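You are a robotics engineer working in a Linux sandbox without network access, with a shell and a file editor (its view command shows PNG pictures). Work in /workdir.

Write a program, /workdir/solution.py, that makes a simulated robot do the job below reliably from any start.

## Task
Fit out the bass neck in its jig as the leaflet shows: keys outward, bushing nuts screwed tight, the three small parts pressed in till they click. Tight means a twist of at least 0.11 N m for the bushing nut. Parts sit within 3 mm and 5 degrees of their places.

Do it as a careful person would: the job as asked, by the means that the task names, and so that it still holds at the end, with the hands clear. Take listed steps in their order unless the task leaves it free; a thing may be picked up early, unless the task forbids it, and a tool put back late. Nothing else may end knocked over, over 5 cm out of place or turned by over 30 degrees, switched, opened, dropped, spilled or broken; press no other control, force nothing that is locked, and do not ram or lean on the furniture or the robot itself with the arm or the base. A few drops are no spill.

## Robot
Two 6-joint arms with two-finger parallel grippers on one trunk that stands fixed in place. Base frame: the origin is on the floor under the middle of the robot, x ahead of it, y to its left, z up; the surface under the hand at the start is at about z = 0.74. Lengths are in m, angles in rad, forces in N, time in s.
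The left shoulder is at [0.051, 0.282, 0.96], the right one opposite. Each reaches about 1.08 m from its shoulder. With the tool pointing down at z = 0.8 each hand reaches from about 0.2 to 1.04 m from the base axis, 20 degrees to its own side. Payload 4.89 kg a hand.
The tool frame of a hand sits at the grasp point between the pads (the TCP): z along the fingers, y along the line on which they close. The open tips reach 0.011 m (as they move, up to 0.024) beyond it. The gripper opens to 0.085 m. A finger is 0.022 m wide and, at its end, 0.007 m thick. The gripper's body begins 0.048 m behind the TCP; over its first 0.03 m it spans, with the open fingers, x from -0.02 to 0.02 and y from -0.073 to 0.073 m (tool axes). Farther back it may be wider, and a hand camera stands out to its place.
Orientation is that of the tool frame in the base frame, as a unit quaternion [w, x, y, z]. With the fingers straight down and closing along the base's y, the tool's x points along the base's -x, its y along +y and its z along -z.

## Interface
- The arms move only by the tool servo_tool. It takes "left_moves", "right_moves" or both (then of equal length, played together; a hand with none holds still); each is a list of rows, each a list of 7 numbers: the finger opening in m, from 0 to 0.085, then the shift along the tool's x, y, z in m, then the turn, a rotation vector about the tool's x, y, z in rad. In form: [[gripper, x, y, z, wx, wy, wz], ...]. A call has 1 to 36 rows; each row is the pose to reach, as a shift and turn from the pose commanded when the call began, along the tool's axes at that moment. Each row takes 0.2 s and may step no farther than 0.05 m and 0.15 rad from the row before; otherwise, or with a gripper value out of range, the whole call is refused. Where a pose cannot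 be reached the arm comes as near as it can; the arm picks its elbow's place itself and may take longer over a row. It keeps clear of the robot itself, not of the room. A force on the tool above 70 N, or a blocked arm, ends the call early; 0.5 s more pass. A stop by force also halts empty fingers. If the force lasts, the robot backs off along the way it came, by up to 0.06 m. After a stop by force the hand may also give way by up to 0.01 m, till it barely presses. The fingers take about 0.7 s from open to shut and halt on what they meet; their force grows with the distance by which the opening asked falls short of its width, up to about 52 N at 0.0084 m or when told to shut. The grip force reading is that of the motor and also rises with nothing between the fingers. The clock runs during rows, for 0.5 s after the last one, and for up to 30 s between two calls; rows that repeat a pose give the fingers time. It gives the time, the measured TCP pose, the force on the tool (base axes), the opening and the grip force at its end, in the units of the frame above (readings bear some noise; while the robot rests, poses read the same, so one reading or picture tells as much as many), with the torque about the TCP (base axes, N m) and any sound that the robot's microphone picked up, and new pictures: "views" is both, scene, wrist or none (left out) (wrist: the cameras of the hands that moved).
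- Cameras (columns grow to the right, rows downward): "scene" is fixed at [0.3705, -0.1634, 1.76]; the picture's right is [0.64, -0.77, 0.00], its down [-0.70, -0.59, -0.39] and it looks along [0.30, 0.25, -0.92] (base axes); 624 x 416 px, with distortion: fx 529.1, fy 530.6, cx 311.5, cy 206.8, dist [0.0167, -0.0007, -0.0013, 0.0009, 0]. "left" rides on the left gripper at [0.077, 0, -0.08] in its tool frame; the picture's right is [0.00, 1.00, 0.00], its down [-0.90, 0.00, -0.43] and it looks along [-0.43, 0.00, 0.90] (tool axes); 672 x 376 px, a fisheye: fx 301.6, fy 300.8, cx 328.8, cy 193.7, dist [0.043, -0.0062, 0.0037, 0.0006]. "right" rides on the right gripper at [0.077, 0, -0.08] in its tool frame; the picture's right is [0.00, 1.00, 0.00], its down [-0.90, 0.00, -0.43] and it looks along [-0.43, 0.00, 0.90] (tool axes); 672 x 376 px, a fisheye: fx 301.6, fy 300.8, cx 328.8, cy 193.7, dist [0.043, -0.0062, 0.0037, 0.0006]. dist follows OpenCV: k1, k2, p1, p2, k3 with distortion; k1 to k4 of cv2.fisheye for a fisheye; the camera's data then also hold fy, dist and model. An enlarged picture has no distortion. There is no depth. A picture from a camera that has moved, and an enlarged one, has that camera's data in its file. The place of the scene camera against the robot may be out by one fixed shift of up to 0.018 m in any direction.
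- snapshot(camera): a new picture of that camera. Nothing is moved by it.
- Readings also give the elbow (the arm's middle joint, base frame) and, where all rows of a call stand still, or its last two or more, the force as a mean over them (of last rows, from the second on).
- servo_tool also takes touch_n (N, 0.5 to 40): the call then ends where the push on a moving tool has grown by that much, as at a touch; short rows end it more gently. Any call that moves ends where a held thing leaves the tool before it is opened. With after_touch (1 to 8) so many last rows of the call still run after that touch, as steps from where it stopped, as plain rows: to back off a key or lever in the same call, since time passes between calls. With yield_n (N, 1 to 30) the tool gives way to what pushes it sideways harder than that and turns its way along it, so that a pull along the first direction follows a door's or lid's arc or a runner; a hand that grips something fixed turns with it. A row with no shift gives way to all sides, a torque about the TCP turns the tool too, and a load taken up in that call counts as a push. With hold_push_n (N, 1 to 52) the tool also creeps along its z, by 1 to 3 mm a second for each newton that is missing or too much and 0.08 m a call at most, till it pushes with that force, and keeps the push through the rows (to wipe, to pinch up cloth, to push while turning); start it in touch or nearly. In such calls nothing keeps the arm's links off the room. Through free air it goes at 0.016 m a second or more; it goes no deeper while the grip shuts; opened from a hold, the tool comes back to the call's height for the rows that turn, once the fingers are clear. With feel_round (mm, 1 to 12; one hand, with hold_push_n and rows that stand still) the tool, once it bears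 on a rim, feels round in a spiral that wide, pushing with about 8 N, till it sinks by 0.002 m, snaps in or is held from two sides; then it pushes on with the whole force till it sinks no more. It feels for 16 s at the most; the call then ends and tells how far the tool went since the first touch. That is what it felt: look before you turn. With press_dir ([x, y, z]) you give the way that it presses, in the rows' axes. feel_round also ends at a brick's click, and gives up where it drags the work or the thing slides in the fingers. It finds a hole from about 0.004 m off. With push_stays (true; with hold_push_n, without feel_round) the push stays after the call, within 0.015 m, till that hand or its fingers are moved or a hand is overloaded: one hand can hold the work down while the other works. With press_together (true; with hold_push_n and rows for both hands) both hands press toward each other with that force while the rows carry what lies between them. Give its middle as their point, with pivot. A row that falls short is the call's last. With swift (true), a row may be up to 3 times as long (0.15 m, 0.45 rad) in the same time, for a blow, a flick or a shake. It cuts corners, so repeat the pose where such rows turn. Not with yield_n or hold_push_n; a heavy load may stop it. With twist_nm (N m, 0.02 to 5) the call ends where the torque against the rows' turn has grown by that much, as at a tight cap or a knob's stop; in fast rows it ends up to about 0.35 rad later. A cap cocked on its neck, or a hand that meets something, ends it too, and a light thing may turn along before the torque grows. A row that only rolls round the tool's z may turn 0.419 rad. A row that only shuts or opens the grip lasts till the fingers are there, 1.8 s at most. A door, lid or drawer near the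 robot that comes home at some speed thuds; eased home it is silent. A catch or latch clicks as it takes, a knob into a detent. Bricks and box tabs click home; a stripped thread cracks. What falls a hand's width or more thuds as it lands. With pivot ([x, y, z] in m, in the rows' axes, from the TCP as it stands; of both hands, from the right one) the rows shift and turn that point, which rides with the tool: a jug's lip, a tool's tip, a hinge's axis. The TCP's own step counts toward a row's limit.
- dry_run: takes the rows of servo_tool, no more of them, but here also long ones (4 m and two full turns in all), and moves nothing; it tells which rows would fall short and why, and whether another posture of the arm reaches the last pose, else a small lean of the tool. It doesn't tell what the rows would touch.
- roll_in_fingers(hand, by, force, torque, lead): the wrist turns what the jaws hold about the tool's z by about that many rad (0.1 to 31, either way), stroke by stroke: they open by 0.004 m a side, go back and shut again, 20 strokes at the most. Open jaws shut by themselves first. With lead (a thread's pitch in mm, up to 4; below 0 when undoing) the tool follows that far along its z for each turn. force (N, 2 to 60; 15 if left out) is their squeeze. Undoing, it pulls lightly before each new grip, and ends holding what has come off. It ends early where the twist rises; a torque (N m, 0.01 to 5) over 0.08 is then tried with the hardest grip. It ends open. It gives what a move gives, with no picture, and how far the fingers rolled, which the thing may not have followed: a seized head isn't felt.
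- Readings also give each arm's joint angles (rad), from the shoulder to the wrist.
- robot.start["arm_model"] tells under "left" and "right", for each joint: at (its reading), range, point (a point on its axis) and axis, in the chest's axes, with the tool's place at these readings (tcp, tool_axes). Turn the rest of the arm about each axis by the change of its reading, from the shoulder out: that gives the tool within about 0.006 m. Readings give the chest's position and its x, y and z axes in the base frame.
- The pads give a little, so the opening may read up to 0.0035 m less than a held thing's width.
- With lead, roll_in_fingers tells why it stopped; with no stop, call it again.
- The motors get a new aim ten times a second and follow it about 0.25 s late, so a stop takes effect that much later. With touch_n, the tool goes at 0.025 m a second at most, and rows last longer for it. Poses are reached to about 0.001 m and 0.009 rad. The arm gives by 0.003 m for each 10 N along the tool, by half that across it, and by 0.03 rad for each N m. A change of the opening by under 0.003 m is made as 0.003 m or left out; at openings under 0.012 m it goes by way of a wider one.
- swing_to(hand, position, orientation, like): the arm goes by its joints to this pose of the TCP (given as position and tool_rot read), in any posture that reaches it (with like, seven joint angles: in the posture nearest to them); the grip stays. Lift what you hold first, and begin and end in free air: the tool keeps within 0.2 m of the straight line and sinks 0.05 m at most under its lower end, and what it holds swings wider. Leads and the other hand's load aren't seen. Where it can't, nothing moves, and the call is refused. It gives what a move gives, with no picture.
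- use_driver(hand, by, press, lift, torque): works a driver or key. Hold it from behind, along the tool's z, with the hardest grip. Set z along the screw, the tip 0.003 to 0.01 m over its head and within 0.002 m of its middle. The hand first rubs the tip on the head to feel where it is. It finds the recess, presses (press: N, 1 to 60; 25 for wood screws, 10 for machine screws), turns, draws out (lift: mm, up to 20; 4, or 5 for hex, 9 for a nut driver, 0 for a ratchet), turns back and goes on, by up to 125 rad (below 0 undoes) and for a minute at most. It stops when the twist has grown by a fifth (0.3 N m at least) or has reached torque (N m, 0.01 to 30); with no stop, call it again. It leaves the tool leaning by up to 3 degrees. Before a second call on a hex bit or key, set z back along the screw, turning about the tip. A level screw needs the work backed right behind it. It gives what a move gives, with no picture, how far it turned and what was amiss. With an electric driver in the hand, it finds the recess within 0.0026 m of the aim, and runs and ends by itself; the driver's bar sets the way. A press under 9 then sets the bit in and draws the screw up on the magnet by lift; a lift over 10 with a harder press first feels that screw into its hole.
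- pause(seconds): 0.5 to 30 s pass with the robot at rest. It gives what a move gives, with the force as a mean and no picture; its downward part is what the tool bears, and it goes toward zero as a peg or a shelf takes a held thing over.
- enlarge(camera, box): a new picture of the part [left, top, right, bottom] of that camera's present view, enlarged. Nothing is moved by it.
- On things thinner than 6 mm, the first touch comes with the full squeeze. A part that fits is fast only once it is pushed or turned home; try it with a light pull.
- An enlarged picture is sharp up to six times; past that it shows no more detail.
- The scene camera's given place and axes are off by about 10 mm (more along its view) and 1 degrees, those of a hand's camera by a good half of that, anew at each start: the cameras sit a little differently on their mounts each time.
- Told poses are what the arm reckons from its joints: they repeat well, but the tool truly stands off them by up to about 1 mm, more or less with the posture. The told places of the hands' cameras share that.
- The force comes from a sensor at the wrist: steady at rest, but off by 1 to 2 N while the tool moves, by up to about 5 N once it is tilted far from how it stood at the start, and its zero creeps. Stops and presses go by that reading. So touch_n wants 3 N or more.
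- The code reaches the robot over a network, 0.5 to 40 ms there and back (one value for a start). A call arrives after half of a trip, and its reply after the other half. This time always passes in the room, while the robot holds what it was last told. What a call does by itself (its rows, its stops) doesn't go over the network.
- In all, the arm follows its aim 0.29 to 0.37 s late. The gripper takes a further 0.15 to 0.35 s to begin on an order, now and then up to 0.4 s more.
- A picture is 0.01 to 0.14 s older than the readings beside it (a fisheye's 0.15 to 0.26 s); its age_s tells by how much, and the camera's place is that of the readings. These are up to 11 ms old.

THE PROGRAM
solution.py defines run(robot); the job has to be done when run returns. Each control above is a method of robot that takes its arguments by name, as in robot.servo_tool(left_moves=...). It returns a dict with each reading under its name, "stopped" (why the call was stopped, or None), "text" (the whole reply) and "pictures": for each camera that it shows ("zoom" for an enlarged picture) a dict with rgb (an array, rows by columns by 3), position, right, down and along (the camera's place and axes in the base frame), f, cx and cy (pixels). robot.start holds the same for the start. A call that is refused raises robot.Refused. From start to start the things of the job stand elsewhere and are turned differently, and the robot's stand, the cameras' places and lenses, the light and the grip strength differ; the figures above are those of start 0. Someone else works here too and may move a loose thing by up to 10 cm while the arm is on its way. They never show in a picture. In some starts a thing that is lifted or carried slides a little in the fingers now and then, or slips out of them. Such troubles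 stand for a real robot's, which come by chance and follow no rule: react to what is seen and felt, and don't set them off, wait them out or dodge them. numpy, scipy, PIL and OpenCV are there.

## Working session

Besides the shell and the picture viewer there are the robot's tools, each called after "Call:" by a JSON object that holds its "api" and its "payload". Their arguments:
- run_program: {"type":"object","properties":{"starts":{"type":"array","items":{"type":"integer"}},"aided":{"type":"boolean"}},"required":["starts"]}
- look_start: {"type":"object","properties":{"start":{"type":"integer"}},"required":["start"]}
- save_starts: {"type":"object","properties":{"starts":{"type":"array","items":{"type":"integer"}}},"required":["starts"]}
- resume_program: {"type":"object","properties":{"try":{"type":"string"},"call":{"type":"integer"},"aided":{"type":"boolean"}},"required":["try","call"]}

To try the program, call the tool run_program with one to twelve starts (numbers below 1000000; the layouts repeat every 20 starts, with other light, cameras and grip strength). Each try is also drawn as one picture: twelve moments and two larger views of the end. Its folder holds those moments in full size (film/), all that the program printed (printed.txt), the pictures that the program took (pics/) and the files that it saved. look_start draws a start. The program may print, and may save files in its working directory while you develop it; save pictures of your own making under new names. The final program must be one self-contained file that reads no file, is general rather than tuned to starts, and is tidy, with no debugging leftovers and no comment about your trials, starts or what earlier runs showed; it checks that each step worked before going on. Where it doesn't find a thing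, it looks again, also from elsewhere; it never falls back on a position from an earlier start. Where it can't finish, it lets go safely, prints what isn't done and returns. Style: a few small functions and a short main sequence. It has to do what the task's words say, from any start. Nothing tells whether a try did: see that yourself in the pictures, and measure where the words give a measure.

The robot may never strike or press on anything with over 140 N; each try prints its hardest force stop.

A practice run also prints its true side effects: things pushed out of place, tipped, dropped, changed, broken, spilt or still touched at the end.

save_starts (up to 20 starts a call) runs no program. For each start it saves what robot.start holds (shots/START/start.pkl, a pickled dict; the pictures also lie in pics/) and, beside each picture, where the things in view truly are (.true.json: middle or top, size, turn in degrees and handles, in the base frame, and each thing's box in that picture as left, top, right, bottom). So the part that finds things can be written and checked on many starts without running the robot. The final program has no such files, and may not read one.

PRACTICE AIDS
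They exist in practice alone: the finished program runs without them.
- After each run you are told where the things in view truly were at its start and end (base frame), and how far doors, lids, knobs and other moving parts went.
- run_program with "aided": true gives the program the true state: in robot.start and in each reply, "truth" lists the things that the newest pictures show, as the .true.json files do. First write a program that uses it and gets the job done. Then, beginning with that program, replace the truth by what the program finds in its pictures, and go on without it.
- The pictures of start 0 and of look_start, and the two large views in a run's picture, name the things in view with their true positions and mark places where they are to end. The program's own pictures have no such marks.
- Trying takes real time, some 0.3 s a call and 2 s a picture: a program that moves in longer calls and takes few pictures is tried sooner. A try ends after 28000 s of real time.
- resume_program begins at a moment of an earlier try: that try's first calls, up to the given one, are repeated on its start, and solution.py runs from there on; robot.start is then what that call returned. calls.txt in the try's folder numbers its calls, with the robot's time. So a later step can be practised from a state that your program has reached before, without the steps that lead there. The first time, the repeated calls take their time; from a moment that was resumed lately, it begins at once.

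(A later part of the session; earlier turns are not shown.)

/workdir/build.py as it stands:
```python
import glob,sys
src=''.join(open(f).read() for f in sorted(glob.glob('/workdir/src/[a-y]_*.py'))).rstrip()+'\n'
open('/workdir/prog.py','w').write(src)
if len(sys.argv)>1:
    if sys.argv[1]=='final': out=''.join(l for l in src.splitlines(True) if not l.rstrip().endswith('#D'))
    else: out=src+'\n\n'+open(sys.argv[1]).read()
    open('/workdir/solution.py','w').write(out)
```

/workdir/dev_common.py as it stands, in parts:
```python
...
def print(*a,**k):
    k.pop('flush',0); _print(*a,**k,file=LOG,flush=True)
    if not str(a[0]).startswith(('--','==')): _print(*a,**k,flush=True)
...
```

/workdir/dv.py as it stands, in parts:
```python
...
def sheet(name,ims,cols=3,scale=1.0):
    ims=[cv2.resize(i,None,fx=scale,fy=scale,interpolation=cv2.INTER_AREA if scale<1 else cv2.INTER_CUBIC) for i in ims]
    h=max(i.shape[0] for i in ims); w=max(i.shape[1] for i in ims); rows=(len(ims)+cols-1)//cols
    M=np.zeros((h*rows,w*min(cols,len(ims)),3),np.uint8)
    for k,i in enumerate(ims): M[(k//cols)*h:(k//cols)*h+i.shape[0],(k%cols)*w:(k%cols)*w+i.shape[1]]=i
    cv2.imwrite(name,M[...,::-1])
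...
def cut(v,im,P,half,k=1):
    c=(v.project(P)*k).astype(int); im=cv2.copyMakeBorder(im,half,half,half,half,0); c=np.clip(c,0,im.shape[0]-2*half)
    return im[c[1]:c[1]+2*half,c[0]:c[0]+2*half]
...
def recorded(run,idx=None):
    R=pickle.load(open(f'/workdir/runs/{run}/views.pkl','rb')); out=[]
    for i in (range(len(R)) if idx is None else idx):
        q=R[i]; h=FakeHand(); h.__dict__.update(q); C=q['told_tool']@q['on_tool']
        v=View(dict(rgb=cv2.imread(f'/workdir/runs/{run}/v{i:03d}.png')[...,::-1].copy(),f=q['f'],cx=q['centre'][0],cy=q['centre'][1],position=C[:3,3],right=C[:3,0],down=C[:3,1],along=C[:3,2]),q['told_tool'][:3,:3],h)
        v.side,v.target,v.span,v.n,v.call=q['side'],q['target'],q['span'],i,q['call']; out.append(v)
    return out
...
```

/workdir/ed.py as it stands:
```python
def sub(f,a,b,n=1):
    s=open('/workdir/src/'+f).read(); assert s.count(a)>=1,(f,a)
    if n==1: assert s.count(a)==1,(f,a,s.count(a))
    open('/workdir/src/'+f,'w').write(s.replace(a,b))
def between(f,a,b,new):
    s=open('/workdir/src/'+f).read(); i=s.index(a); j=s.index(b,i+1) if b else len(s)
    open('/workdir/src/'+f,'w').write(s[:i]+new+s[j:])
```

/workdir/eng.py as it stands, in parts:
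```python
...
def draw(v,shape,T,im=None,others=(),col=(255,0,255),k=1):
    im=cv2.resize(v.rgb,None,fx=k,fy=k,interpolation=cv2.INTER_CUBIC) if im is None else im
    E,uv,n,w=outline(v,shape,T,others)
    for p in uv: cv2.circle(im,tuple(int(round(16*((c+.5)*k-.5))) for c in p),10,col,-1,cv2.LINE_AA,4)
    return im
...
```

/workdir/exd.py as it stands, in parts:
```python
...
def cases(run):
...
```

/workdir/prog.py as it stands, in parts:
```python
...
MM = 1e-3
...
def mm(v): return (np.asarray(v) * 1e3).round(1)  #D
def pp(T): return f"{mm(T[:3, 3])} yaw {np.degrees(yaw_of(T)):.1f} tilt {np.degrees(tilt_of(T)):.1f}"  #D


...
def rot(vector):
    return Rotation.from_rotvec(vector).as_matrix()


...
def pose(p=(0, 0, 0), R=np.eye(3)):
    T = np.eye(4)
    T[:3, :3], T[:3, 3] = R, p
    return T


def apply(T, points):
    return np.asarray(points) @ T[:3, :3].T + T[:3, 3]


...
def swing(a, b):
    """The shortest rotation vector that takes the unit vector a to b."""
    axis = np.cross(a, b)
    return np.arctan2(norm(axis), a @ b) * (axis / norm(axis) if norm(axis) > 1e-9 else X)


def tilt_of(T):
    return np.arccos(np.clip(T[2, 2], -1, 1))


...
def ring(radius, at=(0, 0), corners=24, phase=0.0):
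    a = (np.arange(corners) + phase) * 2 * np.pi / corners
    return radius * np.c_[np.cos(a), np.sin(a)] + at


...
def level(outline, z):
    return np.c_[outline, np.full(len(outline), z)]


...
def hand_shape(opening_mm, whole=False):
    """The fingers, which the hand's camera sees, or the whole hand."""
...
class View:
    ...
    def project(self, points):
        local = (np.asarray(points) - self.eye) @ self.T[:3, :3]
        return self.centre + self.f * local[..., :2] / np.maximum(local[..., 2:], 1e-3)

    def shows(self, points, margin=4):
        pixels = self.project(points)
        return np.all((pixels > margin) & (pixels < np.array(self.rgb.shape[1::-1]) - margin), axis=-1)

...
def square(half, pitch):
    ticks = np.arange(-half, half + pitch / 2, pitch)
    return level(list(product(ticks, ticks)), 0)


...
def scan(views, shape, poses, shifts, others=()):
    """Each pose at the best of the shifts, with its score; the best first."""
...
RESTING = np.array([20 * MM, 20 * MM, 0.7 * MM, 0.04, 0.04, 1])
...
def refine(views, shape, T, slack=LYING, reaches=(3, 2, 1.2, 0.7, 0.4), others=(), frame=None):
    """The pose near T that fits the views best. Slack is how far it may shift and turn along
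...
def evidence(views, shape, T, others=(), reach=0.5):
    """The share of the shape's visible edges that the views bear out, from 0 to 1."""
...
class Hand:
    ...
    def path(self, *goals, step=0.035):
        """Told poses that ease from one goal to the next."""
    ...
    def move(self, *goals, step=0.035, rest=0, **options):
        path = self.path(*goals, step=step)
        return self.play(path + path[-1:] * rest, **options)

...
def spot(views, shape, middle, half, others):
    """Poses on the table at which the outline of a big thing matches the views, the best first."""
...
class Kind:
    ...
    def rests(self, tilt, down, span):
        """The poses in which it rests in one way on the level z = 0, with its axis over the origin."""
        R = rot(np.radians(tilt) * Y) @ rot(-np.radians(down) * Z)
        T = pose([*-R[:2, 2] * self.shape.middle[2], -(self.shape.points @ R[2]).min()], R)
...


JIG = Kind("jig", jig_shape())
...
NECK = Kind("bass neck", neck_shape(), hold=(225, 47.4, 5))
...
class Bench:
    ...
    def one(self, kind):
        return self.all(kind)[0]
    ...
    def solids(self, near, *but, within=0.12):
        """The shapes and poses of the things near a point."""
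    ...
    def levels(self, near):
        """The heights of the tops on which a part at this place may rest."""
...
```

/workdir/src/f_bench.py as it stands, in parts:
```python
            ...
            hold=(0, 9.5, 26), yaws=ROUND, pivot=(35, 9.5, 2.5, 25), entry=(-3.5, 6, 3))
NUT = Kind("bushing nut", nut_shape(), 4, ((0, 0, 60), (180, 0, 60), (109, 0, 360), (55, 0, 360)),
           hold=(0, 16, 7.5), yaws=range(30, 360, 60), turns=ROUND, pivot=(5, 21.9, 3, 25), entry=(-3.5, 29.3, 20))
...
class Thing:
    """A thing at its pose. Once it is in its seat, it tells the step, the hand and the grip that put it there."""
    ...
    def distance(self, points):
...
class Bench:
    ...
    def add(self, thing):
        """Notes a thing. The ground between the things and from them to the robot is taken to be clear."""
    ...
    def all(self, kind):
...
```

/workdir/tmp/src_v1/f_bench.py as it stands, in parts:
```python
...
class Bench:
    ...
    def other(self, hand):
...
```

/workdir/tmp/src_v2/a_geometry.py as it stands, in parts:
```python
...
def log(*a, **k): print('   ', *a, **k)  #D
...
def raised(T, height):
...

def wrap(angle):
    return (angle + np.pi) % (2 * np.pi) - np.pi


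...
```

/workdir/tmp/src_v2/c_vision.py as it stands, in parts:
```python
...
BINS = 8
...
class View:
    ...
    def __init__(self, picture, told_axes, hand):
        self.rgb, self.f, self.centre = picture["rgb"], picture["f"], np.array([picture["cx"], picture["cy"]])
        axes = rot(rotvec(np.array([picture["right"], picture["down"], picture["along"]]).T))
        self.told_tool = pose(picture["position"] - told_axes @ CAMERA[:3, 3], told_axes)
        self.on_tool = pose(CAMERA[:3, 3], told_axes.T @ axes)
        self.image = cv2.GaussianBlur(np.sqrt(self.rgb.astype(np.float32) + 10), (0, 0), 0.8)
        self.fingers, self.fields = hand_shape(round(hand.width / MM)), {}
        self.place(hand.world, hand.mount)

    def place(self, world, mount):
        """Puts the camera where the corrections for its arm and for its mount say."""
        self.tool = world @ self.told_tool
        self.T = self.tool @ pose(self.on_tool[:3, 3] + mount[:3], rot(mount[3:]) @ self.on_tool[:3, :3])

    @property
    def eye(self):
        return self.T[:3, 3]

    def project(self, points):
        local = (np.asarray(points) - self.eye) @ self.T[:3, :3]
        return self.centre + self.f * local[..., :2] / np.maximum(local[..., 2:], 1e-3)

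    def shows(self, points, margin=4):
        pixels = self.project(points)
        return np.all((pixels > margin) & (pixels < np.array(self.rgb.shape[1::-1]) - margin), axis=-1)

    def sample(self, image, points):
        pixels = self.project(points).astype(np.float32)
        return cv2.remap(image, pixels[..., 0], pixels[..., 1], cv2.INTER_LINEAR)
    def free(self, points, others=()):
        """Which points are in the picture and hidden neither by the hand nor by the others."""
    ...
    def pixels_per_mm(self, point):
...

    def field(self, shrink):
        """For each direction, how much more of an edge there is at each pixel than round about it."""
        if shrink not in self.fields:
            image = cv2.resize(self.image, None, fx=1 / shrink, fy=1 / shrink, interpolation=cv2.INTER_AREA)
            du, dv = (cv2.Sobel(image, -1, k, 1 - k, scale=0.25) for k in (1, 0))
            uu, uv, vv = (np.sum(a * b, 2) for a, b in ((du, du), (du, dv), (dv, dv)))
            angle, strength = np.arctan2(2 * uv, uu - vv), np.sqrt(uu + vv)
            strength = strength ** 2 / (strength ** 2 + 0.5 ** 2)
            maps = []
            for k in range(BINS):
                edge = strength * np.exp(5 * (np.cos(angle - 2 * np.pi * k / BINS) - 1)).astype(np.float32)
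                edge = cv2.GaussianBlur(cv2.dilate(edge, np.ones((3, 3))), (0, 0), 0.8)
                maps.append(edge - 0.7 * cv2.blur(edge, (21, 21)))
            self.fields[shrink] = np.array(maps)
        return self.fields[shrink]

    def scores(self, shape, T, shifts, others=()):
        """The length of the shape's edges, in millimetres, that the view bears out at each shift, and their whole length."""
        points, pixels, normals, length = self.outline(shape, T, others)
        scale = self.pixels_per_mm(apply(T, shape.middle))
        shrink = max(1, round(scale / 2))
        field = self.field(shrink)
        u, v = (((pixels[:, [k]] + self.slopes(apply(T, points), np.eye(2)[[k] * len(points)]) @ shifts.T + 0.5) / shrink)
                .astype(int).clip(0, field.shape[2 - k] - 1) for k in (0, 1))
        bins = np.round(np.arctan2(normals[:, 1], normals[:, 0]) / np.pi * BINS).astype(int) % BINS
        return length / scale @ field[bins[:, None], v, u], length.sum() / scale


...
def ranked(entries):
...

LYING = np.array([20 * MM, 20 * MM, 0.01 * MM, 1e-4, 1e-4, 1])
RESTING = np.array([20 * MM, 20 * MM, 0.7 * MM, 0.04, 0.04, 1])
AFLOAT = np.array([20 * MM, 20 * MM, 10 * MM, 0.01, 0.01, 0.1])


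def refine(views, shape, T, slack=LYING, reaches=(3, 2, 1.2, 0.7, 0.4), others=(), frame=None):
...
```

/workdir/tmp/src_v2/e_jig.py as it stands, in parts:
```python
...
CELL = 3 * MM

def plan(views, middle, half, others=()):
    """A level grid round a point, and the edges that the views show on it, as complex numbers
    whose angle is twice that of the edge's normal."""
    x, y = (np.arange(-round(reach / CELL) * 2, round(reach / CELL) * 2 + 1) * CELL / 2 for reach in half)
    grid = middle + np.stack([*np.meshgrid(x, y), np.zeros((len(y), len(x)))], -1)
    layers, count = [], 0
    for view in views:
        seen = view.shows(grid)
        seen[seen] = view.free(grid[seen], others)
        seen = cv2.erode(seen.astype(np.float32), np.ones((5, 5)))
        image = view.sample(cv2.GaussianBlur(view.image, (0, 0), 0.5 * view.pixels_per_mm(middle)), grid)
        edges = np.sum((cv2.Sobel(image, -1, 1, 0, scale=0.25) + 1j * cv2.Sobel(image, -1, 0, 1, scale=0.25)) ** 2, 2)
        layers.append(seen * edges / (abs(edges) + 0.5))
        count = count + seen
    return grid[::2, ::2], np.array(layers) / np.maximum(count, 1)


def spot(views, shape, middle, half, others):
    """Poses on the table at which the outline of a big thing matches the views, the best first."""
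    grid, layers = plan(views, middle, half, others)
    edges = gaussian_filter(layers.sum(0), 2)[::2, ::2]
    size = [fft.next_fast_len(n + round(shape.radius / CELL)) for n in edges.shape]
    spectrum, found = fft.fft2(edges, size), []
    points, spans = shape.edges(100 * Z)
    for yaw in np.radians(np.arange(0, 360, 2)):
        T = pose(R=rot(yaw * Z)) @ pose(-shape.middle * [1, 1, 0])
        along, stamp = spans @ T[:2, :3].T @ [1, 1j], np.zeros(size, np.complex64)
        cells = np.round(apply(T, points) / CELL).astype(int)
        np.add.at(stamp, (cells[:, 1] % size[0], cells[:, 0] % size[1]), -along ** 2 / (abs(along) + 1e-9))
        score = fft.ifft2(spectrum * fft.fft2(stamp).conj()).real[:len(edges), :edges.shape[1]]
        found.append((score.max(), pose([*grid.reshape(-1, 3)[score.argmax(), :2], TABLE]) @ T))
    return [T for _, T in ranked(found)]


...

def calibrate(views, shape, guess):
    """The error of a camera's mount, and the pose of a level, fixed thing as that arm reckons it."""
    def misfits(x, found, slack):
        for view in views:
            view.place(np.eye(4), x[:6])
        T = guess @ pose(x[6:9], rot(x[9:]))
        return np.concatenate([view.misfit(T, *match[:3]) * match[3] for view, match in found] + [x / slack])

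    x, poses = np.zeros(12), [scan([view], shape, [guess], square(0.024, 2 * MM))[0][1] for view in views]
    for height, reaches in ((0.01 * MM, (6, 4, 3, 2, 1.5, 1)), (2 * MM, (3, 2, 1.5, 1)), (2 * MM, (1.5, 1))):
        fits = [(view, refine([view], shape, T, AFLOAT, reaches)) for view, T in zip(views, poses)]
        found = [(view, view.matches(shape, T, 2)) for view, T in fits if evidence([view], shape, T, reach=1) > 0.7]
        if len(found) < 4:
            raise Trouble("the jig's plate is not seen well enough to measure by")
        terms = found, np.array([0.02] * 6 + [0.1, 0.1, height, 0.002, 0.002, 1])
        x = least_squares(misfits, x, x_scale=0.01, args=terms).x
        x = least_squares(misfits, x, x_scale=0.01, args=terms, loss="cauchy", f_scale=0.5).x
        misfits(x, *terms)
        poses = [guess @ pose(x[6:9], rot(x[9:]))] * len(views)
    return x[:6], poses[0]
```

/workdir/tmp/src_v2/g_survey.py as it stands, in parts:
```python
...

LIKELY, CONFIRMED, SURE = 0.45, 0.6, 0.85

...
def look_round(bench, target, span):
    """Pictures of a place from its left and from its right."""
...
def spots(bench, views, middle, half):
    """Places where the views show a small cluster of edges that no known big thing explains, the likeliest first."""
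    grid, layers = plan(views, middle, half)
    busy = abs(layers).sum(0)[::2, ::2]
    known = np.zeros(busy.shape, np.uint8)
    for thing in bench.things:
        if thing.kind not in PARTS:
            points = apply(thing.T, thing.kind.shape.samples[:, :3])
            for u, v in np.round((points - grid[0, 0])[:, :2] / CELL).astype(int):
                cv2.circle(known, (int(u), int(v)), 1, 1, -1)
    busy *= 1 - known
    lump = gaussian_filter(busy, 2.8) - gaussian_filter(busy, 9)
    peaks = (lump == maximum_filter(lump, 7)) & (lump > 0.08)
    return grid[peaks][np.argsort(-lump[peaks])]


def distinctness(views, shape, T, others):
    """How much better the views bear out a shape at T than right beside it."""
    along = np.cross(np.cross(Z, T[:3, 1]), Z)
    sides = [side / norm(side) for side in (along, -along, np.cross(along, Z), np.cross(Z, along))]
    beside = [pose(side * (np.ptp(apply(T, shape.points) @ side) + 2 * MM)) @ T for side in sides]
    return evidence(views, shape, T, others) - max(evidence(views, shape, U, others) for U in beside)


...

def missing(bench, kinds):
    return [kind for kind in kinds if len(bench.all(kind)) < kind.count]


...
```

View /workdir/tmp/m.png

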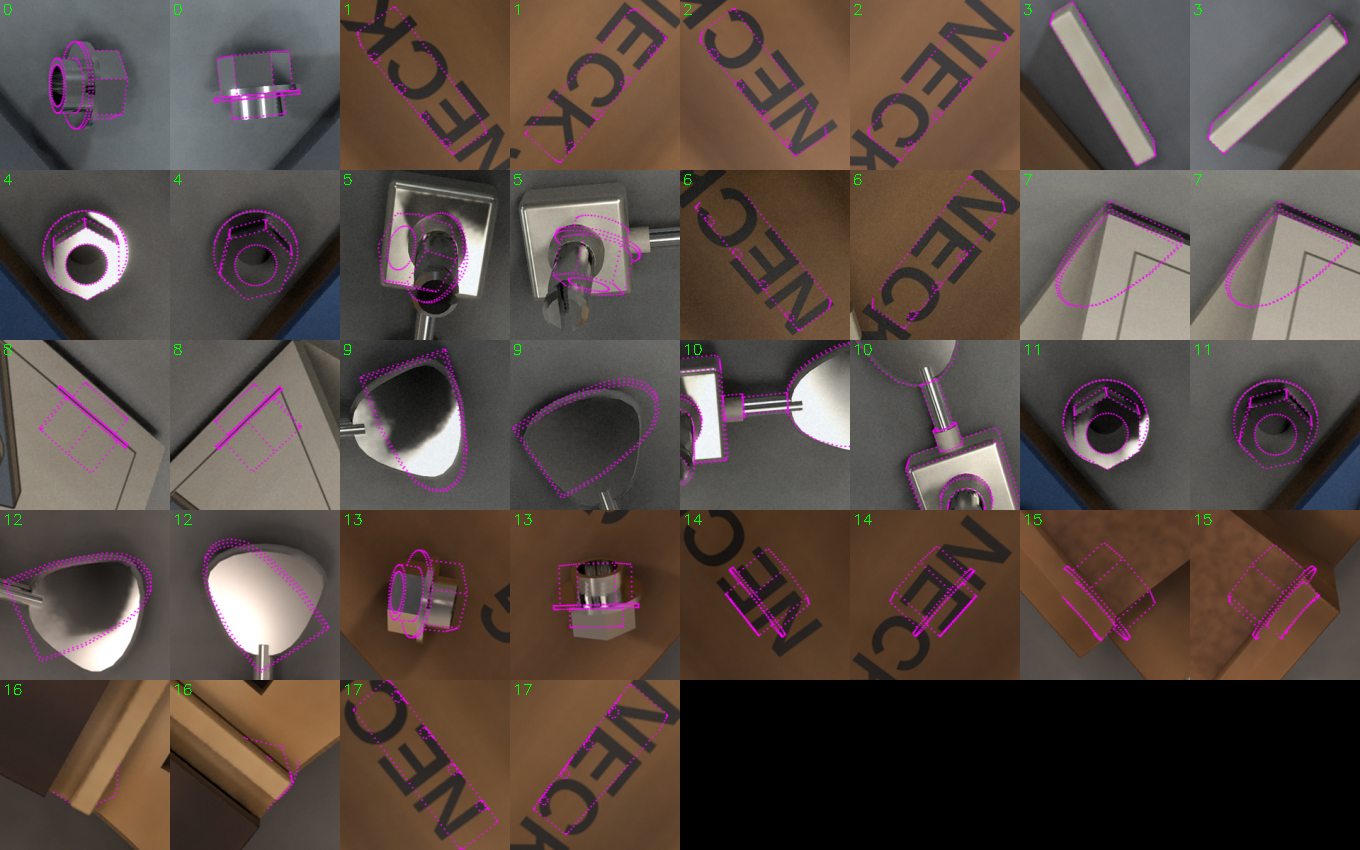

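```bash
cd /workdir && cat > t21.py <<'E'
from exd import *
run='023_start3'; ims=[]
for b,m,k,(p,y,tilt),idx in cases(run):
    if idx[0]!=109: continue
    V=recorded(run,idx); near=V[0].target; print(mm(near),b.levels(near))
    for lie in [*k.lies,(100,30,360),(80,0,360)]:
        poses=[pose([*near[:2],h])@T for h in b.levels(near) for T in k.rests(*lie)]
        for sc,T in scan(V,k.shape,poses,square(.012,1.5*MM))[:4]:
            U=refine(V,k.shape,T,RESTING,(2,1.4,1,.7,.4)); e=evidence(V,k.shape,U); print(lie,f'{sc:.2f} {e:.2f}',pp(U),mm(apply(U,k.shape.middle)-near))
            if e>.42 and len(ims)<12: ims+=[cut(v,draw(v,[(k.shape,U)]),near,110) for v in V]
sheet('tmp/m.png',[cut(v,v.rgb,near,110) for v in V]+ims,6)
E
python3 t21.py
```

```text
[ 574.58 -192.88  762.14] [np.float64(0.752)]
(0, 0, 60) 0.22 0.36 [ 577.   -194.37  752.39] yaw 2.95 tilt 4.05 [ 1.9  -1.32 -2.06]
(0, 0, 60) 0.20 0.35 [ 577.22 -194.39  751.57] yaw 35.48 tilt 1.82 [ 2.88 -1.54 -2.87]
(0, 0, 60) 0.19 0.37 [ 575.91 -193.38  752.66] yaw 11.89 tilt 0.92 [ 1.45 -0.44 -1.78]
(0, 0, 60) 0.19 0.37 [ 577.15 -194.48  751.51] yaw 46.48 tilt 2.26 [ 2.86 -1.7  -2.94]
(180, 0, 60) 0.17 0.34 [ 580.45 -191.67  767.08] yaw 40.79 tilt 177.06 [ 6.12  1.52 -2.75]
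(180, 0, 60) 0.16 0.34 [ 579.08 -192.87  767.03] yaw -144.06 tilt 178.03 [ 4.42  0.27 -2.81]
(180, 0, 60) 0.16 0.34 [ 580.64 -191.64  766.96] yaw 101.00 tilt 177.78 [ 6.18  1.52 -2.87]
(180, 0, 60) 0.16 0.32 [ 579.1  -192.86  767.54] yaw -1.06 tilt 176.98 [ 4.12 -0.02 -2.29]
(109, 0, 360) 0.27 0.55 [ 570.22 -187.32  763.27] yaw -43.60 tilt 99.76 [ 0.75 -0.04 -0.17]
(109, 0, 360) 0.25 0.41 [ 584.2  -189.51  763.46] yaw -142.44 tilt 106.15 [ 4.13 -1.57 -0.82]
(109, 0, 360) 0.24 0.34 [ 581.59 -200.46  765.75] yaw 123.30 tilt 112.68 [ 3.17 -1.59  0.64]
(109, 0, 360) 0.23 0.44 [ 570.35 -187.93  763.1 ] yaw -43.05 tilt 102.66 [ 1.63  0.26 -0.73]
(55, 0, 360) 0.22 0.33 [ 572.86 -199.75  758.88] yaw 55.67 tilt 55.00 [ 2.05 -1.81  1.16]
(55, 0, 360) 0.22 0.34 [ 579.03 -199.98  757.59] yaw 115.18 tilt 56.42 [ 1.62 -1.33 -0.29]
(55, 0, 360) 0.21 0.34 [ 571.95 -188.52  757.97] yaw -54.79 tilt 53.69 [ 1.33 -0.4   0.39]
(55, 0, 360) 0.21 0.36 [ 582.44 -196.06  758.77] yaw 154.10 tilt 59.83 [ 1.98 -0.06  0.51]
(100, 30, 360) 0.36 0.60 [ 570.46 -187.48  762.97] yaw -82.38 tilt 96.93 [ 1.1  -0.19 -0.1 ]
(100, 30, 360) 0.28 0.52 [ 569.33 -188.46  762.95] yaw -73.34 tilt 96.49 [ 0.66 -0.44 -0.05]
(100, 30, 360) 0.26 0.41 [ 584.37 -189.04  763.31] yaw -179.27 tilt 101.17 [ 3.26  0.04 -0.32]
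(100, 30, 360) 0.26 0.41 [ 581.85 -187.95  764.19] yaw -166.80 tilt 102.47 [ 1.81 -0.22  0.39]
(80, 0, 360) 0.24 0.40 [ 571.47 -188.51  761.59] yaw -50.44 tilt 83.08 [ 1.71 -1.55  0.38]
(80, 0, 360) 0.22 0.39 [ 573.15 -198.88  761.6 ] yaw 36.03 tilt 76.65 [ 4.6  -1.56  1.24]
(80, 0, 360) 0.21 0.39 [ 571.35 -188.79  761.43] yaw -35.89 tilt 80.50 [ 2.95 -0.33  0.57]
(80, 0, 360) 0.20 0.35 [ 584.37 -190.34  761.91] yaw -155.78 tilt 83.47 [ 3.11 -1.19  0.65]
```

View /workdir/tmp/m.png

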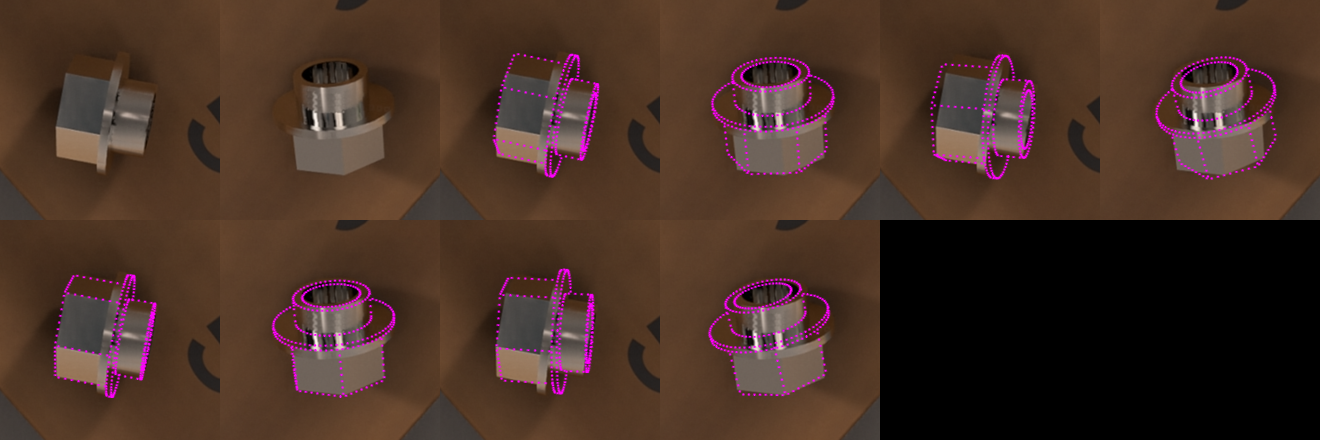

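```bash
cd /workdir && cat > t22.py <<'E'
from exd import *
run='023_start3'; b=list(cases(run))[-1][0]; b.things=[t for t in b.things if t.kind is not NECK]
V=recorded(run,range(121,149)); middle=b.one(JIG).T[:3,3]+[-.03,-.14,.015]; o=b.solids(middle,within=1); sh=NECK.shape
FREE=np.array([20*MM,20*MM,20*MM,.2,.1,1])
for h in (0,.015,.03):
    t0=time.time(); G=spot(V,sh,middle+h*Z,(.36,.56),o); print(h,f'{time.time()-t0:.1f}s',[pp(T) for T in G[:8:2]])
    T=G[0]; t0=time.time(); W=[v for v in V if v.shows(apply(T,sh.samples[::20,:3])).mean()>.3]; print(len(W))
    m=apply(T,sh.middle)
    poses=[pose(m+z*Z,T[:3,:3]@rot([r,p,0]))@pose(-sh.middle) for z in (.005,.015,.025,.035,.045) for p in (-.12,-.08,-.04,0,.04,.08,.12) for r in (-.2,0,.2) if abs(p)*.24<z+.003]
    S=scan(W[::2],sh,poses,square(.016,2*MM)); print(len(poses),f'{time.time()-t0:.1f}s')
    for sc,U in S[:4]:
        F=refine(W,sh,U,FREE,(4,3,2,1.5,1)); print(f'  {sc:.2f} {evidence(W,sh,F,reach=1):.2f}',pp(U),'->',pp(F),mm(apply(F,sh.middle)),f'{time.time()-t0:.1f}s')
sheet('tmp/m.png',[draw(v,[(sh,F)]) for v in W[:6]],3,.6)
E
python3 t22.py
```

```text
0 8.7s ['[654.64 -17.11 740.  ] yaw -104.00 tilt 0.00', '[648.15 -18.64 740.  ] yaw -102.00 tilt 0.00', '[590.48 615.37 740.  ] yaw -90.00 tilt 0.00', '[600.14 615.28 740.  ] yaw -92.00 tilt 0.00']
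10
69 2.3s
  0.24 0.40 [640.25 -12.65 749.8 ] yaw -104.00 tilt 4.58 -> [640.94 -13.16 748.2 ] yaw -104.51 tilt 5.26 [ 594.99 -196.48  776.47] 2.7s
  0.24 0.42 [634.45 -11.69 750.29] yaw -104.00 tilt 12.34 -> [635.61 -11.95 749.02] yaw -104.23 tilt 11.50 [ 593.42 -196.24  776.79] 3.0s
  0.22 0.43 [642.09 -13.6  749.99] yaw -104.00 tilt 12.34 -> [642.72 -13.91 747.3 ] yaw -104.99 tilt 7.94 [ 592.49 -195.97  776.45] 3.3s
  0.18 0.31 [640.73  -8.76 780.28] yaw -104.00 tilt 4.58 -> [640.68  -8.83 776.58] yaw -104.07 tilt 4.34 [ 595.13 -194.41  775.74] 3.6s
0.015 7.0s ['[652.07 -12.81 740.  ] yaw -106.00 tilt 0.00', '[645.15 -12.64 740.  ] yaw -102.00 tilt 0.00', '[635.61  -8.4  740.  ] yaw -100.00 tilt 0.00', '[584.48 606.37 740.  ] yaw -90.00 tilt 0.00']
9
69 2.1s
  0.34 0.61 [645.64 -14.33 749.8 ] yaw -106.00 tilt 4.58 -> [647.75 -15.35 746.93] yaw -107.19 tilt 6.15 [ 593.78 -196.25  776.5 ] 2.3s
  0.30 0.62 [649.44 -15.42 749.99] yaw -106.00 tilt 12.34 -> [651.66 -16.58 746.59] yaw -107.60 tilt 6.15 [ 594.18 -196.4   776.2 ] 2.6s
  0.29 0.51 [639.87 -13.24 750.29] yaw -106.00 tilt 12.34 -> [642.57 -13.69 747.81] yaw -106.22 tilt 9.31 [ 593.23 -196.04  776.56] 2.9s
  0.27 0.49 [637.9   -9.43 767.38] yaw -106.00 tilt 2.29 -> [640.84 -11.4  760.04] yaw -106.60 tilt 4.36 [ 588.21 -193.62  783.34] 3.2s
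0.03 5.8s ['[649.07 -12.81 740.  ] yaw -106.00 tilt 0.00', '[655.45 -14.73 740.  ] yaw -108.00 tilt 0.00', '[664.75 -16.87 740.  ] yaw -110.00 tilt 0.00', '[629.61  -8.4  740.  ] yaw -100.00 tilt 0.00']
9
69 2.0s
  0.34 0.60 [644.64 -14.33 749.8 ] yaw -106.00 tilt 4.58 -> [647.26 -15.21 746.77] yaw -107.15 tilt 5.94 [ 593.27 -196.09  776.45] 2.3s
  0.30 0.58 [648.44 -15.42 749.99] yaw -106.00 tilt 12.34 -> [649.65 -15.91 746.94] yaw -107.28 tilt 6.20 [ 593.1  -196.05  776.38] 2.6s
  0.29 0.51 [640.87 -13.24 750.29] yaw -106.00 tilt 12.34 -> [643.66 -14.02 747.94] yaw -106.25 tilt 9.08 [ 594.1  -196.33  776.63] 2.9s
  0.27 0.52 [638.9   -9.43 767.38] yaw -106.00 tilt 2.29 -> [642.69 -12.05 758.56] yaw -106.82 tilt 4.42 [ 589.35 -193.99  782.37] 3.2s
```

View /workdir/tmp/m.png

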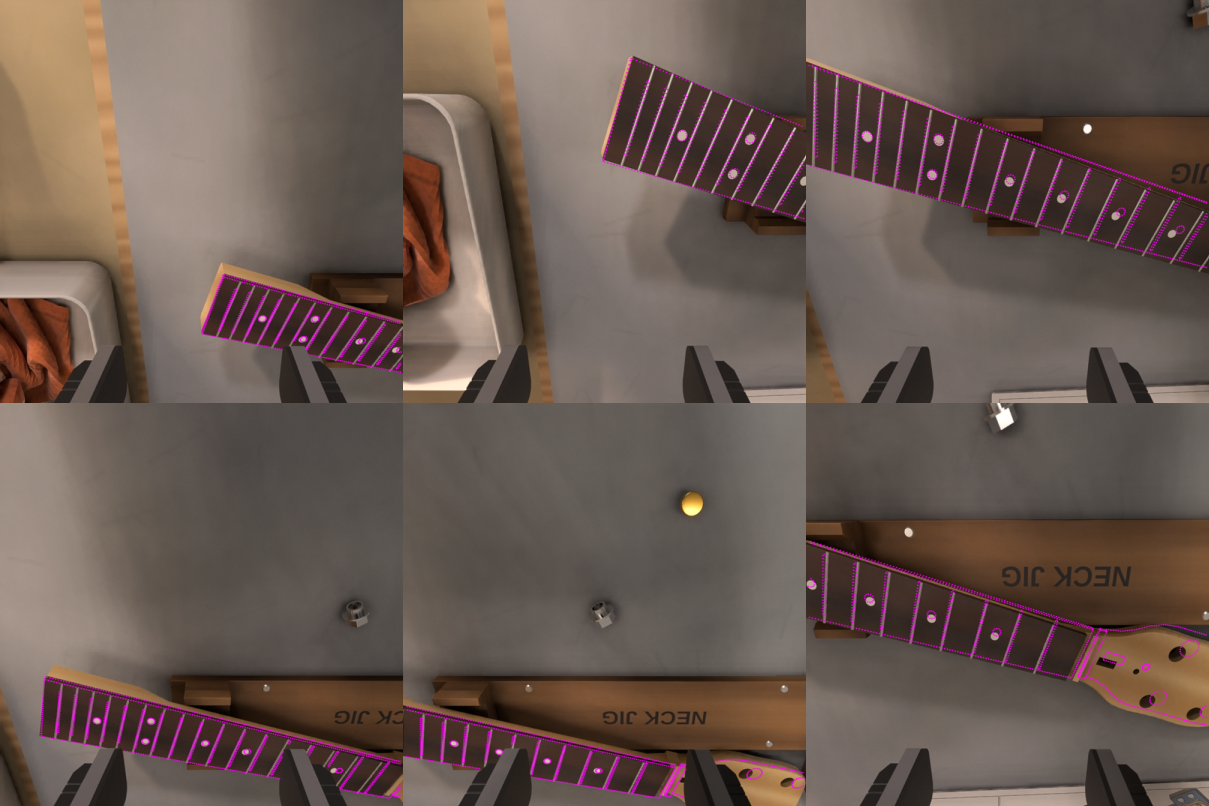

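```bash
cd /workdir && python3 - <<'E'
from ed import *
sub('a_geometry.py','''def wrap(angle):''','''def turned(T, point, vector):
    return pose(point, rot(vector)) @ pose(-point) @ T


def wrap(angle):''')
# memory
sub('c_vision.py','''        self.image = cv2.GaussianBlur(np.sqrt(self.rgb.astype(np.float32) + 10), (0, 0), 0.8)
        self.fingers, self.fields = hand_shape(round(hand.width / MM)), {}
''','''        self.fingers = hand_shape(round(hand.width / MM))
''')
sub('c_vision.py','''    @property
    def eye(self):''','''    @property
    @lru_cache(12)
    def image(self):
        return cv2.GaussianBlur(np.sqrt(self.rgb.astype(np.float32) + 10), (0, 0), 0.8)

    @property
    def eye(self):''')
between('c_vision.py','    def field(self, shrink):','    def scores(','''    @lru_cache(8)
    def field(self, shrink):
        """For each direction, how much more of an edge there is at each pixel than round about it."""
        image = cv2.resize(self.image, None, fx=1 / shrink, fy=1 / shrink, interpolation=cv2.INTER_AREA)
        du, dv = (cv2.Sobel(image, -1, k, 1 - k, scale=0.25) for k in (1, 0))
        uu, uv, vv = (np.einsum("ijk,ijk->ij", a, b) for a, b in ((du, du), (du, dv), (dv, dv)))
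        angle, strength = np.arctan2(2 * uv, uu - vv), (uu + vv) / (uu + vv + 0.25)
        maps = []
        for k in range(BINS):
            edge = strength * np.exp(5 * (np.cos(angle - 2 * np.pi * k / BINS) - 1)).astype(np.float32)
            edge = cv2.GaussianBlur(cv2.dilate(edge, np.ones((3, 3))), (0, 0), 0.8)
            maps.append((100 * (edge - 0.7 * cv2.blur(edge, (21, 21)))).round().astype(np.int8))
        return np.array(maps)

''')
sub('c_vision.py','return length / scale @ field[bins[:, None], v, u], length.sum() / scale','return length / scale @ field[bins[:, None], v, u] / 100, length.sum() / scale')
sub('c_vision.py','''LYING = np''','''def climb(views, shape, T, stride, sizes, others=()):
    """The score and the pose that strides in height, roll, pitch and yaw lead to from T."""
    for size in sizes:
        moves = size * np.multiply(list(product((0, -1, 1), repeat=4)), stride)
        poses = [raised(turned(T, apply(T, shape.middle), T[:3, :3] @ move[1:]), move[0]) for move in moves]
        score, T = scan(views, shape, poses, square(size * stride[0], size * stride[0] / 5), others)[0]
    return score, T


LYING = np''')
sub('c_vision.py','''0.01, 0.01, 0.1])
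''','''0.01, 0.01, 0.1])
ASLANT = np.array([20 * MM, 20 * MM, 20 * MM, 0.2, 0.2, 1])
''')
between('e_jig.py','def plan(','def spot(','''def plan(views, middle, half, others=()):
    """A level grid round a point, the edges that the views show on it, as complex numbers
    whose angle is twice that of the edge's normal, and their strength in any direction."""
    x, y = (np.arange(-round(reach / CELL) * 2, round(reach / CELL) * 2 + 1) * CELL / 2 for reach in half)
    grid = middle + np.stack([*np.meshgrid(x, y), np.zeros((len(y), len(x)))], -1)
    total = strength = count = 0
    for view in views:
        seen = view.shows(grid)
        seen[seen] = view.free(grid[seen], others)
        seen = cv2.erode(seen.astype(np.float32), np.ones((5, 5)))
        image = view.sample(cv2.GaussianBlur(view.image, (0, 0), 0.5 * view.pixels_per_mm(middle)), grid)
        edges = np.sum((cv2.Sobel(image, -1, 1, 0, scale=0.25) + 1j * cv2.Sobel(image, -1, 0, 1, scale=0.25)) ** 2, 2)
        edges *= seen / (abs(edges) + 0.5)
        total, strength, count = total + edges, strength + abs(edges), count + seen
    return grid[::2, ::2], total / np.maximum(count, 1), strength / np.maximum(count, 1)


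''')
sub('e_jig.py','''    grid, layers = plan(views, middle, half, others)
    edges = gaussian_filter(layers.sum(0), 2)[::2, ::2]''','''    grid, edges, _ = plan(views, middle, half, others)
    edges = gaussian_filter(edges, 2)[::2, ::2]''')
sub('g_survey.py','''    grid, layers = plan(views, middle, half)
    busy = abs(layers).sum(0)[::2, ::2]
''','''    grid, _, busy = plan(views, middle, half)
    busy = busy[::2, ::2]
''')
sub('e_jig.py','''def calibrate(''','''def find_aslant(views, shape, middle, half, others):
    """The same for a long thing that may lie across others."""
    fits = [(0, None)]
    for height, turn in product((0.015, 0.04), (0, np.pi)):
        if ranked(fits)[0][0] < 0.65:
            T = raised(spot(views, shape, middle + height * Z, half, others)[0], height + 0.01) if not turn else T
            near = sorted(views, key=lambda view: -view.shows(apply(T, shape.samples[:, :3])).sum())[:8]
            U = turned(T, apply(T, shape.middle), turn * Z)
            U = climb(near, shape, U, (8 * MM, 0.08, 0.03, 0.017), (2, 2, 1, 1, 0.5, 0.5))[1]
            U = refine(near, shape, U, ASLANT, (3, 3, 2, 2, 1.5, 1))
            fits.append((evidence(near, shape, U, reach=1), U))
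            log("  aslant", height, turn, f"{fits[-1][0]:.2f}", pp(U))  #D
    return ranked(fits)[0]


def calibrate(''')
E
python3 build.py; cat > t22.py <<'E'
from exd import *
import resource
run='023_start3'; b=list(cases(run))[-1][0]; b.things=[t for t in b.things if t.kind is not NECK]
for first in (121,149,177):
    V=recorded(run,range(first,first+28)); middle=b.one(JIG).T[:3,3]+[-.03,-.14,.015]; o=b.solids(middle,within=1); sh=NECK.shape
    t0=time.time(); e,F=find_aslant(V,sh,middle,(.36,.56),o); print(mm(apply(F,sh.middle)),f'{time.time()-t0:.0f}s',resource.getrusage(0).ru_maxrss//1024)
E
python3 t22.py
```

```text
      aslant 0.015 0 0.88 [653.  -16.9 746.9] yaw -108.5 tilt 5.6
[ 594.58 -196.46  776.45] 28s 289
      aslant 0.015 0 0.87 [653.2 -16.9 746.9] yaw -108.5 tilt 5.5
[ 594.75 -196.47  776.32] 28s 340
      aslant 0.015 0 0.88 [653.3 -16.8 747.4] yaw -108.5 tilt 5.4
[ 594.72 -196.33  776.79] 28s 340
```

```bash
cd /workdir && python3 - <<'E'
from ed import *
sub('f_bench.py','((0, 0, 60), (180, 0, 60), (109, 0, 360), (55, 0, 360))','((0, 0, 60), (180, 0, 60), (109, 0, 360), (99, 30, 360), (55, 0, 360))')
between('g_survey.py','def distinctness(','def missing(','''def judge(views, kind, T, others):
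    """The merit of a part at T, and that part. It is high where the views bear the part out better than
    right beside it, and nil where the part would lie inside something."""
    shape, thing = kind.shape, Thing(kind, T)
    if any(other.distance(apply(inv(place), thing.points)).min() < -3 * MM for other, place in others):
        return 0, thing
    along = np.cross(np.cross(Z, T[:3, 1]), Z)
    sides = [side / norm(side) for side in (along, -along, np.cross(along, Z), np.cross(Z, along))]
    beside = max(evidence(views, shape, pose(side * (np.ptp(thing.points @ side) + 2 * MM)) @ T, others) for side in sides)
    score = scan(views[:2], shape, [T], np.zeros((1, 3)), others)[0][0]
    return score + evidence(views, shape, T, others) - 0.5 * beside, thing


def identify(bench, views, kinds, near, spread, leaning=False):
    """The merit of the part that best explains what the views show near a point, and that part.
    With leaning, it may also rest otherwise than it would on a level top."""
    others, levels, fits = bench.solids(near, within=0.07), bench.levels(near), [(0, None)]
    views = [view for view in views if view.free(near + level(ring(0.015, corners=4), 0)).all()]
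    views = sorted(views, key=lambda view: norm(view.project(near) - view.centre))[:4]
    for rank, kind in product(range(5), kinds):
        if not views or rank >= len(kind.lies) or fits[0][0] > SURE:
            continue
        poses = [pose([*near[:2], height]) @ T for height in levels for T in kind.rests(*kind.lies[rank])]
        shifts = square(min(spread, kind.shape.radius - 4 * MM), 1.5 * MM)
        for score, T in scan(views[:2], kind.shape, poses, shifts, others)[:2]:
            for U in (T, turned(T, apply(T, kind.shape.middle), np.pi * Z)) if score > 0.15 else ():
                U = refine(views, kind.shape, U, RESTING, (2, 1.4, 1, 0.7, 0.4), others)
                fits = ranked([*fits, judge(views, kind, U, others)])
    for merit, thing in fits[:4]:
        if leaning and merit > 0 and fits[0][0] < SURE:
            kind, turn = thing.kind, min(0.15, 2.5 * MM / thing.kind.shape.radius)
            T = climb(views, kind.shape, thing.T, (2 * MM, turn, turn, turn), (2, 2, 1, 1, 0.5), others)[1]
            merit, thing = judge(views, kind, refine(views, kind.shape, T, ASLANT, (1, 0.7, 0.4), others), others)
            fits = ranked([*fits, (merit - 0.05, thing)])
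    return fits[0]


def examine(bench, kinds, near):
    """Looks closely at a place; notes and gives the part that lies there, if there is one."""
    views = look_round(bench, near, 0.12)
    merit, thing = identify(bench, views, kinds, near, 0.012, leaning=True)
    log("examine", f"{merit:.2f}", thing and (thing.kind.name, pp(thing.T)), [v.n for v in views])  #D
    if merit < CONFIRMED:
        return None
    if tilt_of(thing.T) < 0.07:
        thing.T = turned(thing.T, thing.middle, swing(thing.T[:3, 2], Z))
    bench.add(thing)
    return thing


''')
sub('g_survey.py','LIKELY, CONFIRMED, SURE = 0.45, 0.6, 0.85','LIKELY, CONFIRMED, SURE = 0.55, 0.8, 1.0')
E
python3 build.py; cat > t20.py <<'E'
from exd import *
from multiprocessing import Pool
def one(run):
    cv2.setNumThreads(1); out=[]
    for b,m,k,(p,y,tilt),idx in cases(run):
        if m>1.02: continue
        V=recorded(run,idx); t0=time.time(); m1,_=identify(b,V,[k],V[0].target,.012); m2,t=identify(b,V,[k],V[0].target,.012,True)
        out.append(f'{run[4:]} {k.name[:9]} old {m:.2f} new {m1:.2f} {m2:.2f} tilt {np.degrees(tilt_of(t.T)) if t else 0:.0f} {time.time()-t0:.0f}s')
    return out
R=sum(Pool(2).map(one,sorted(os.path.basename(p) for p in glob.glob('runs/023_*')),1),[])
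R.sort(key=lambda l:float(l.split('old ')[1][:4]))
for l in R[:30]: print(l)
print([float(l.split('new ')[1].split()[1]) for l in R[30:]])
E
time python3 t20.py
```

```text
start3 bushing n old 0.34 new 0.44 0.49 tilt 102 8s
start2 bushing n old 0.41 new 0.71 0.71 tilt 58 8s
start3 bushing n old 0.41 new 0.67 0.69 tilt 73 7s
start3 truss rod old 0.44 new 0.58 0.74 tilt 24 6s
start2 string nu old 0.45 new 0.64 0.64 tilt 94 7s
start2 truss rod old 0.45 new 0.58 0.74 tilt 31 2s
start4 string nu old 0.49 new 0.61 0.63 tilt 93 7s
start18 string nu old 0.50 new 0.61 0.77 tilt 100 7s
start2 bushing n old 0.52 new 0.57 0.60 tilt 102 9s
start16 string nu old 0.53 new 0.61 0.77 tilt 101 7s
start2 truss rod old 0.54 new 0.58 0.65 tilt 21 5s
start3 bushing n old 0.57 new 0.94 0.94 tilt 97 9s
start3 bushing n old 0.61 new 0.56 0.56 tilt 101 5s
start2 bushing n old 0.69 new 0.97 0.97 tilt 2 9s
start2 bushing n old 0.71 new 0.95 0.95 tilt 1 7s
start14 bushing n old 0.73 new 0.86 0.86 tilt 110 10s
start18 string nu old 0.84 new 1.19 1.19 tilt 180 1s
start2 machine h old 0.85 new 1.02 1.02 tilt 0 2s
start2 machine h old 0.87 new 1.02 1.02 tilt 0 2s
start2 bushing n old 0.88 new 1.02 1.02 tilt 1 0s
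start18 string nu old 0.89 new 1.31 1.31 tilt 180 1s
start2 string nu old 0.90 new 1.19 1.19 tilt 92 1s
start2 bushing n old 0.90 new 1.10 1.10 tilt 2 1s
start2 machine h old 0.91 new 1.08 1.08 tilt 0 2s
start2 machine h old 0.91 new 1.08 1.08 tilt 0 2s
start2 string nu old 0.91 new 1.18 1.18 tilt 92 1s
start14 machine h old 0.92 new 1.08 1.08 tilt 0 2s
start4 bushing n old 0.92 new 1.08 1.08 tilt 1 0s
start4 bushing n old 0.92 new 1.09 1.09 tilt 0 0s
start11 bushing n old 0.93 new 1.13 1.13 tilt 0 1s
[1.09, 1.12, 1.08, 1.11, 1.1, 1.08, 1.23, 1.11, 1.13, 1.16, 1.12, 1.1, 1.11, 1.13, 1.1, 1.08, 1.15, 1.1, 1.15, 1.12, 1.11, 1.15, 1.1, 1.14, 1.13, 1.15, 1.11, 1.1, 1.14, 1.08, 1.12, 1.14, 1.21, 1.11, 1.11, 1.15, 1.14, 1.17, 1.22, 1.12, 1.09, 1.15, 1.13, 1.13, 1.16, 1.15]
real	1m43.047s
user	3m17.699s
sys	0m0.339s
```

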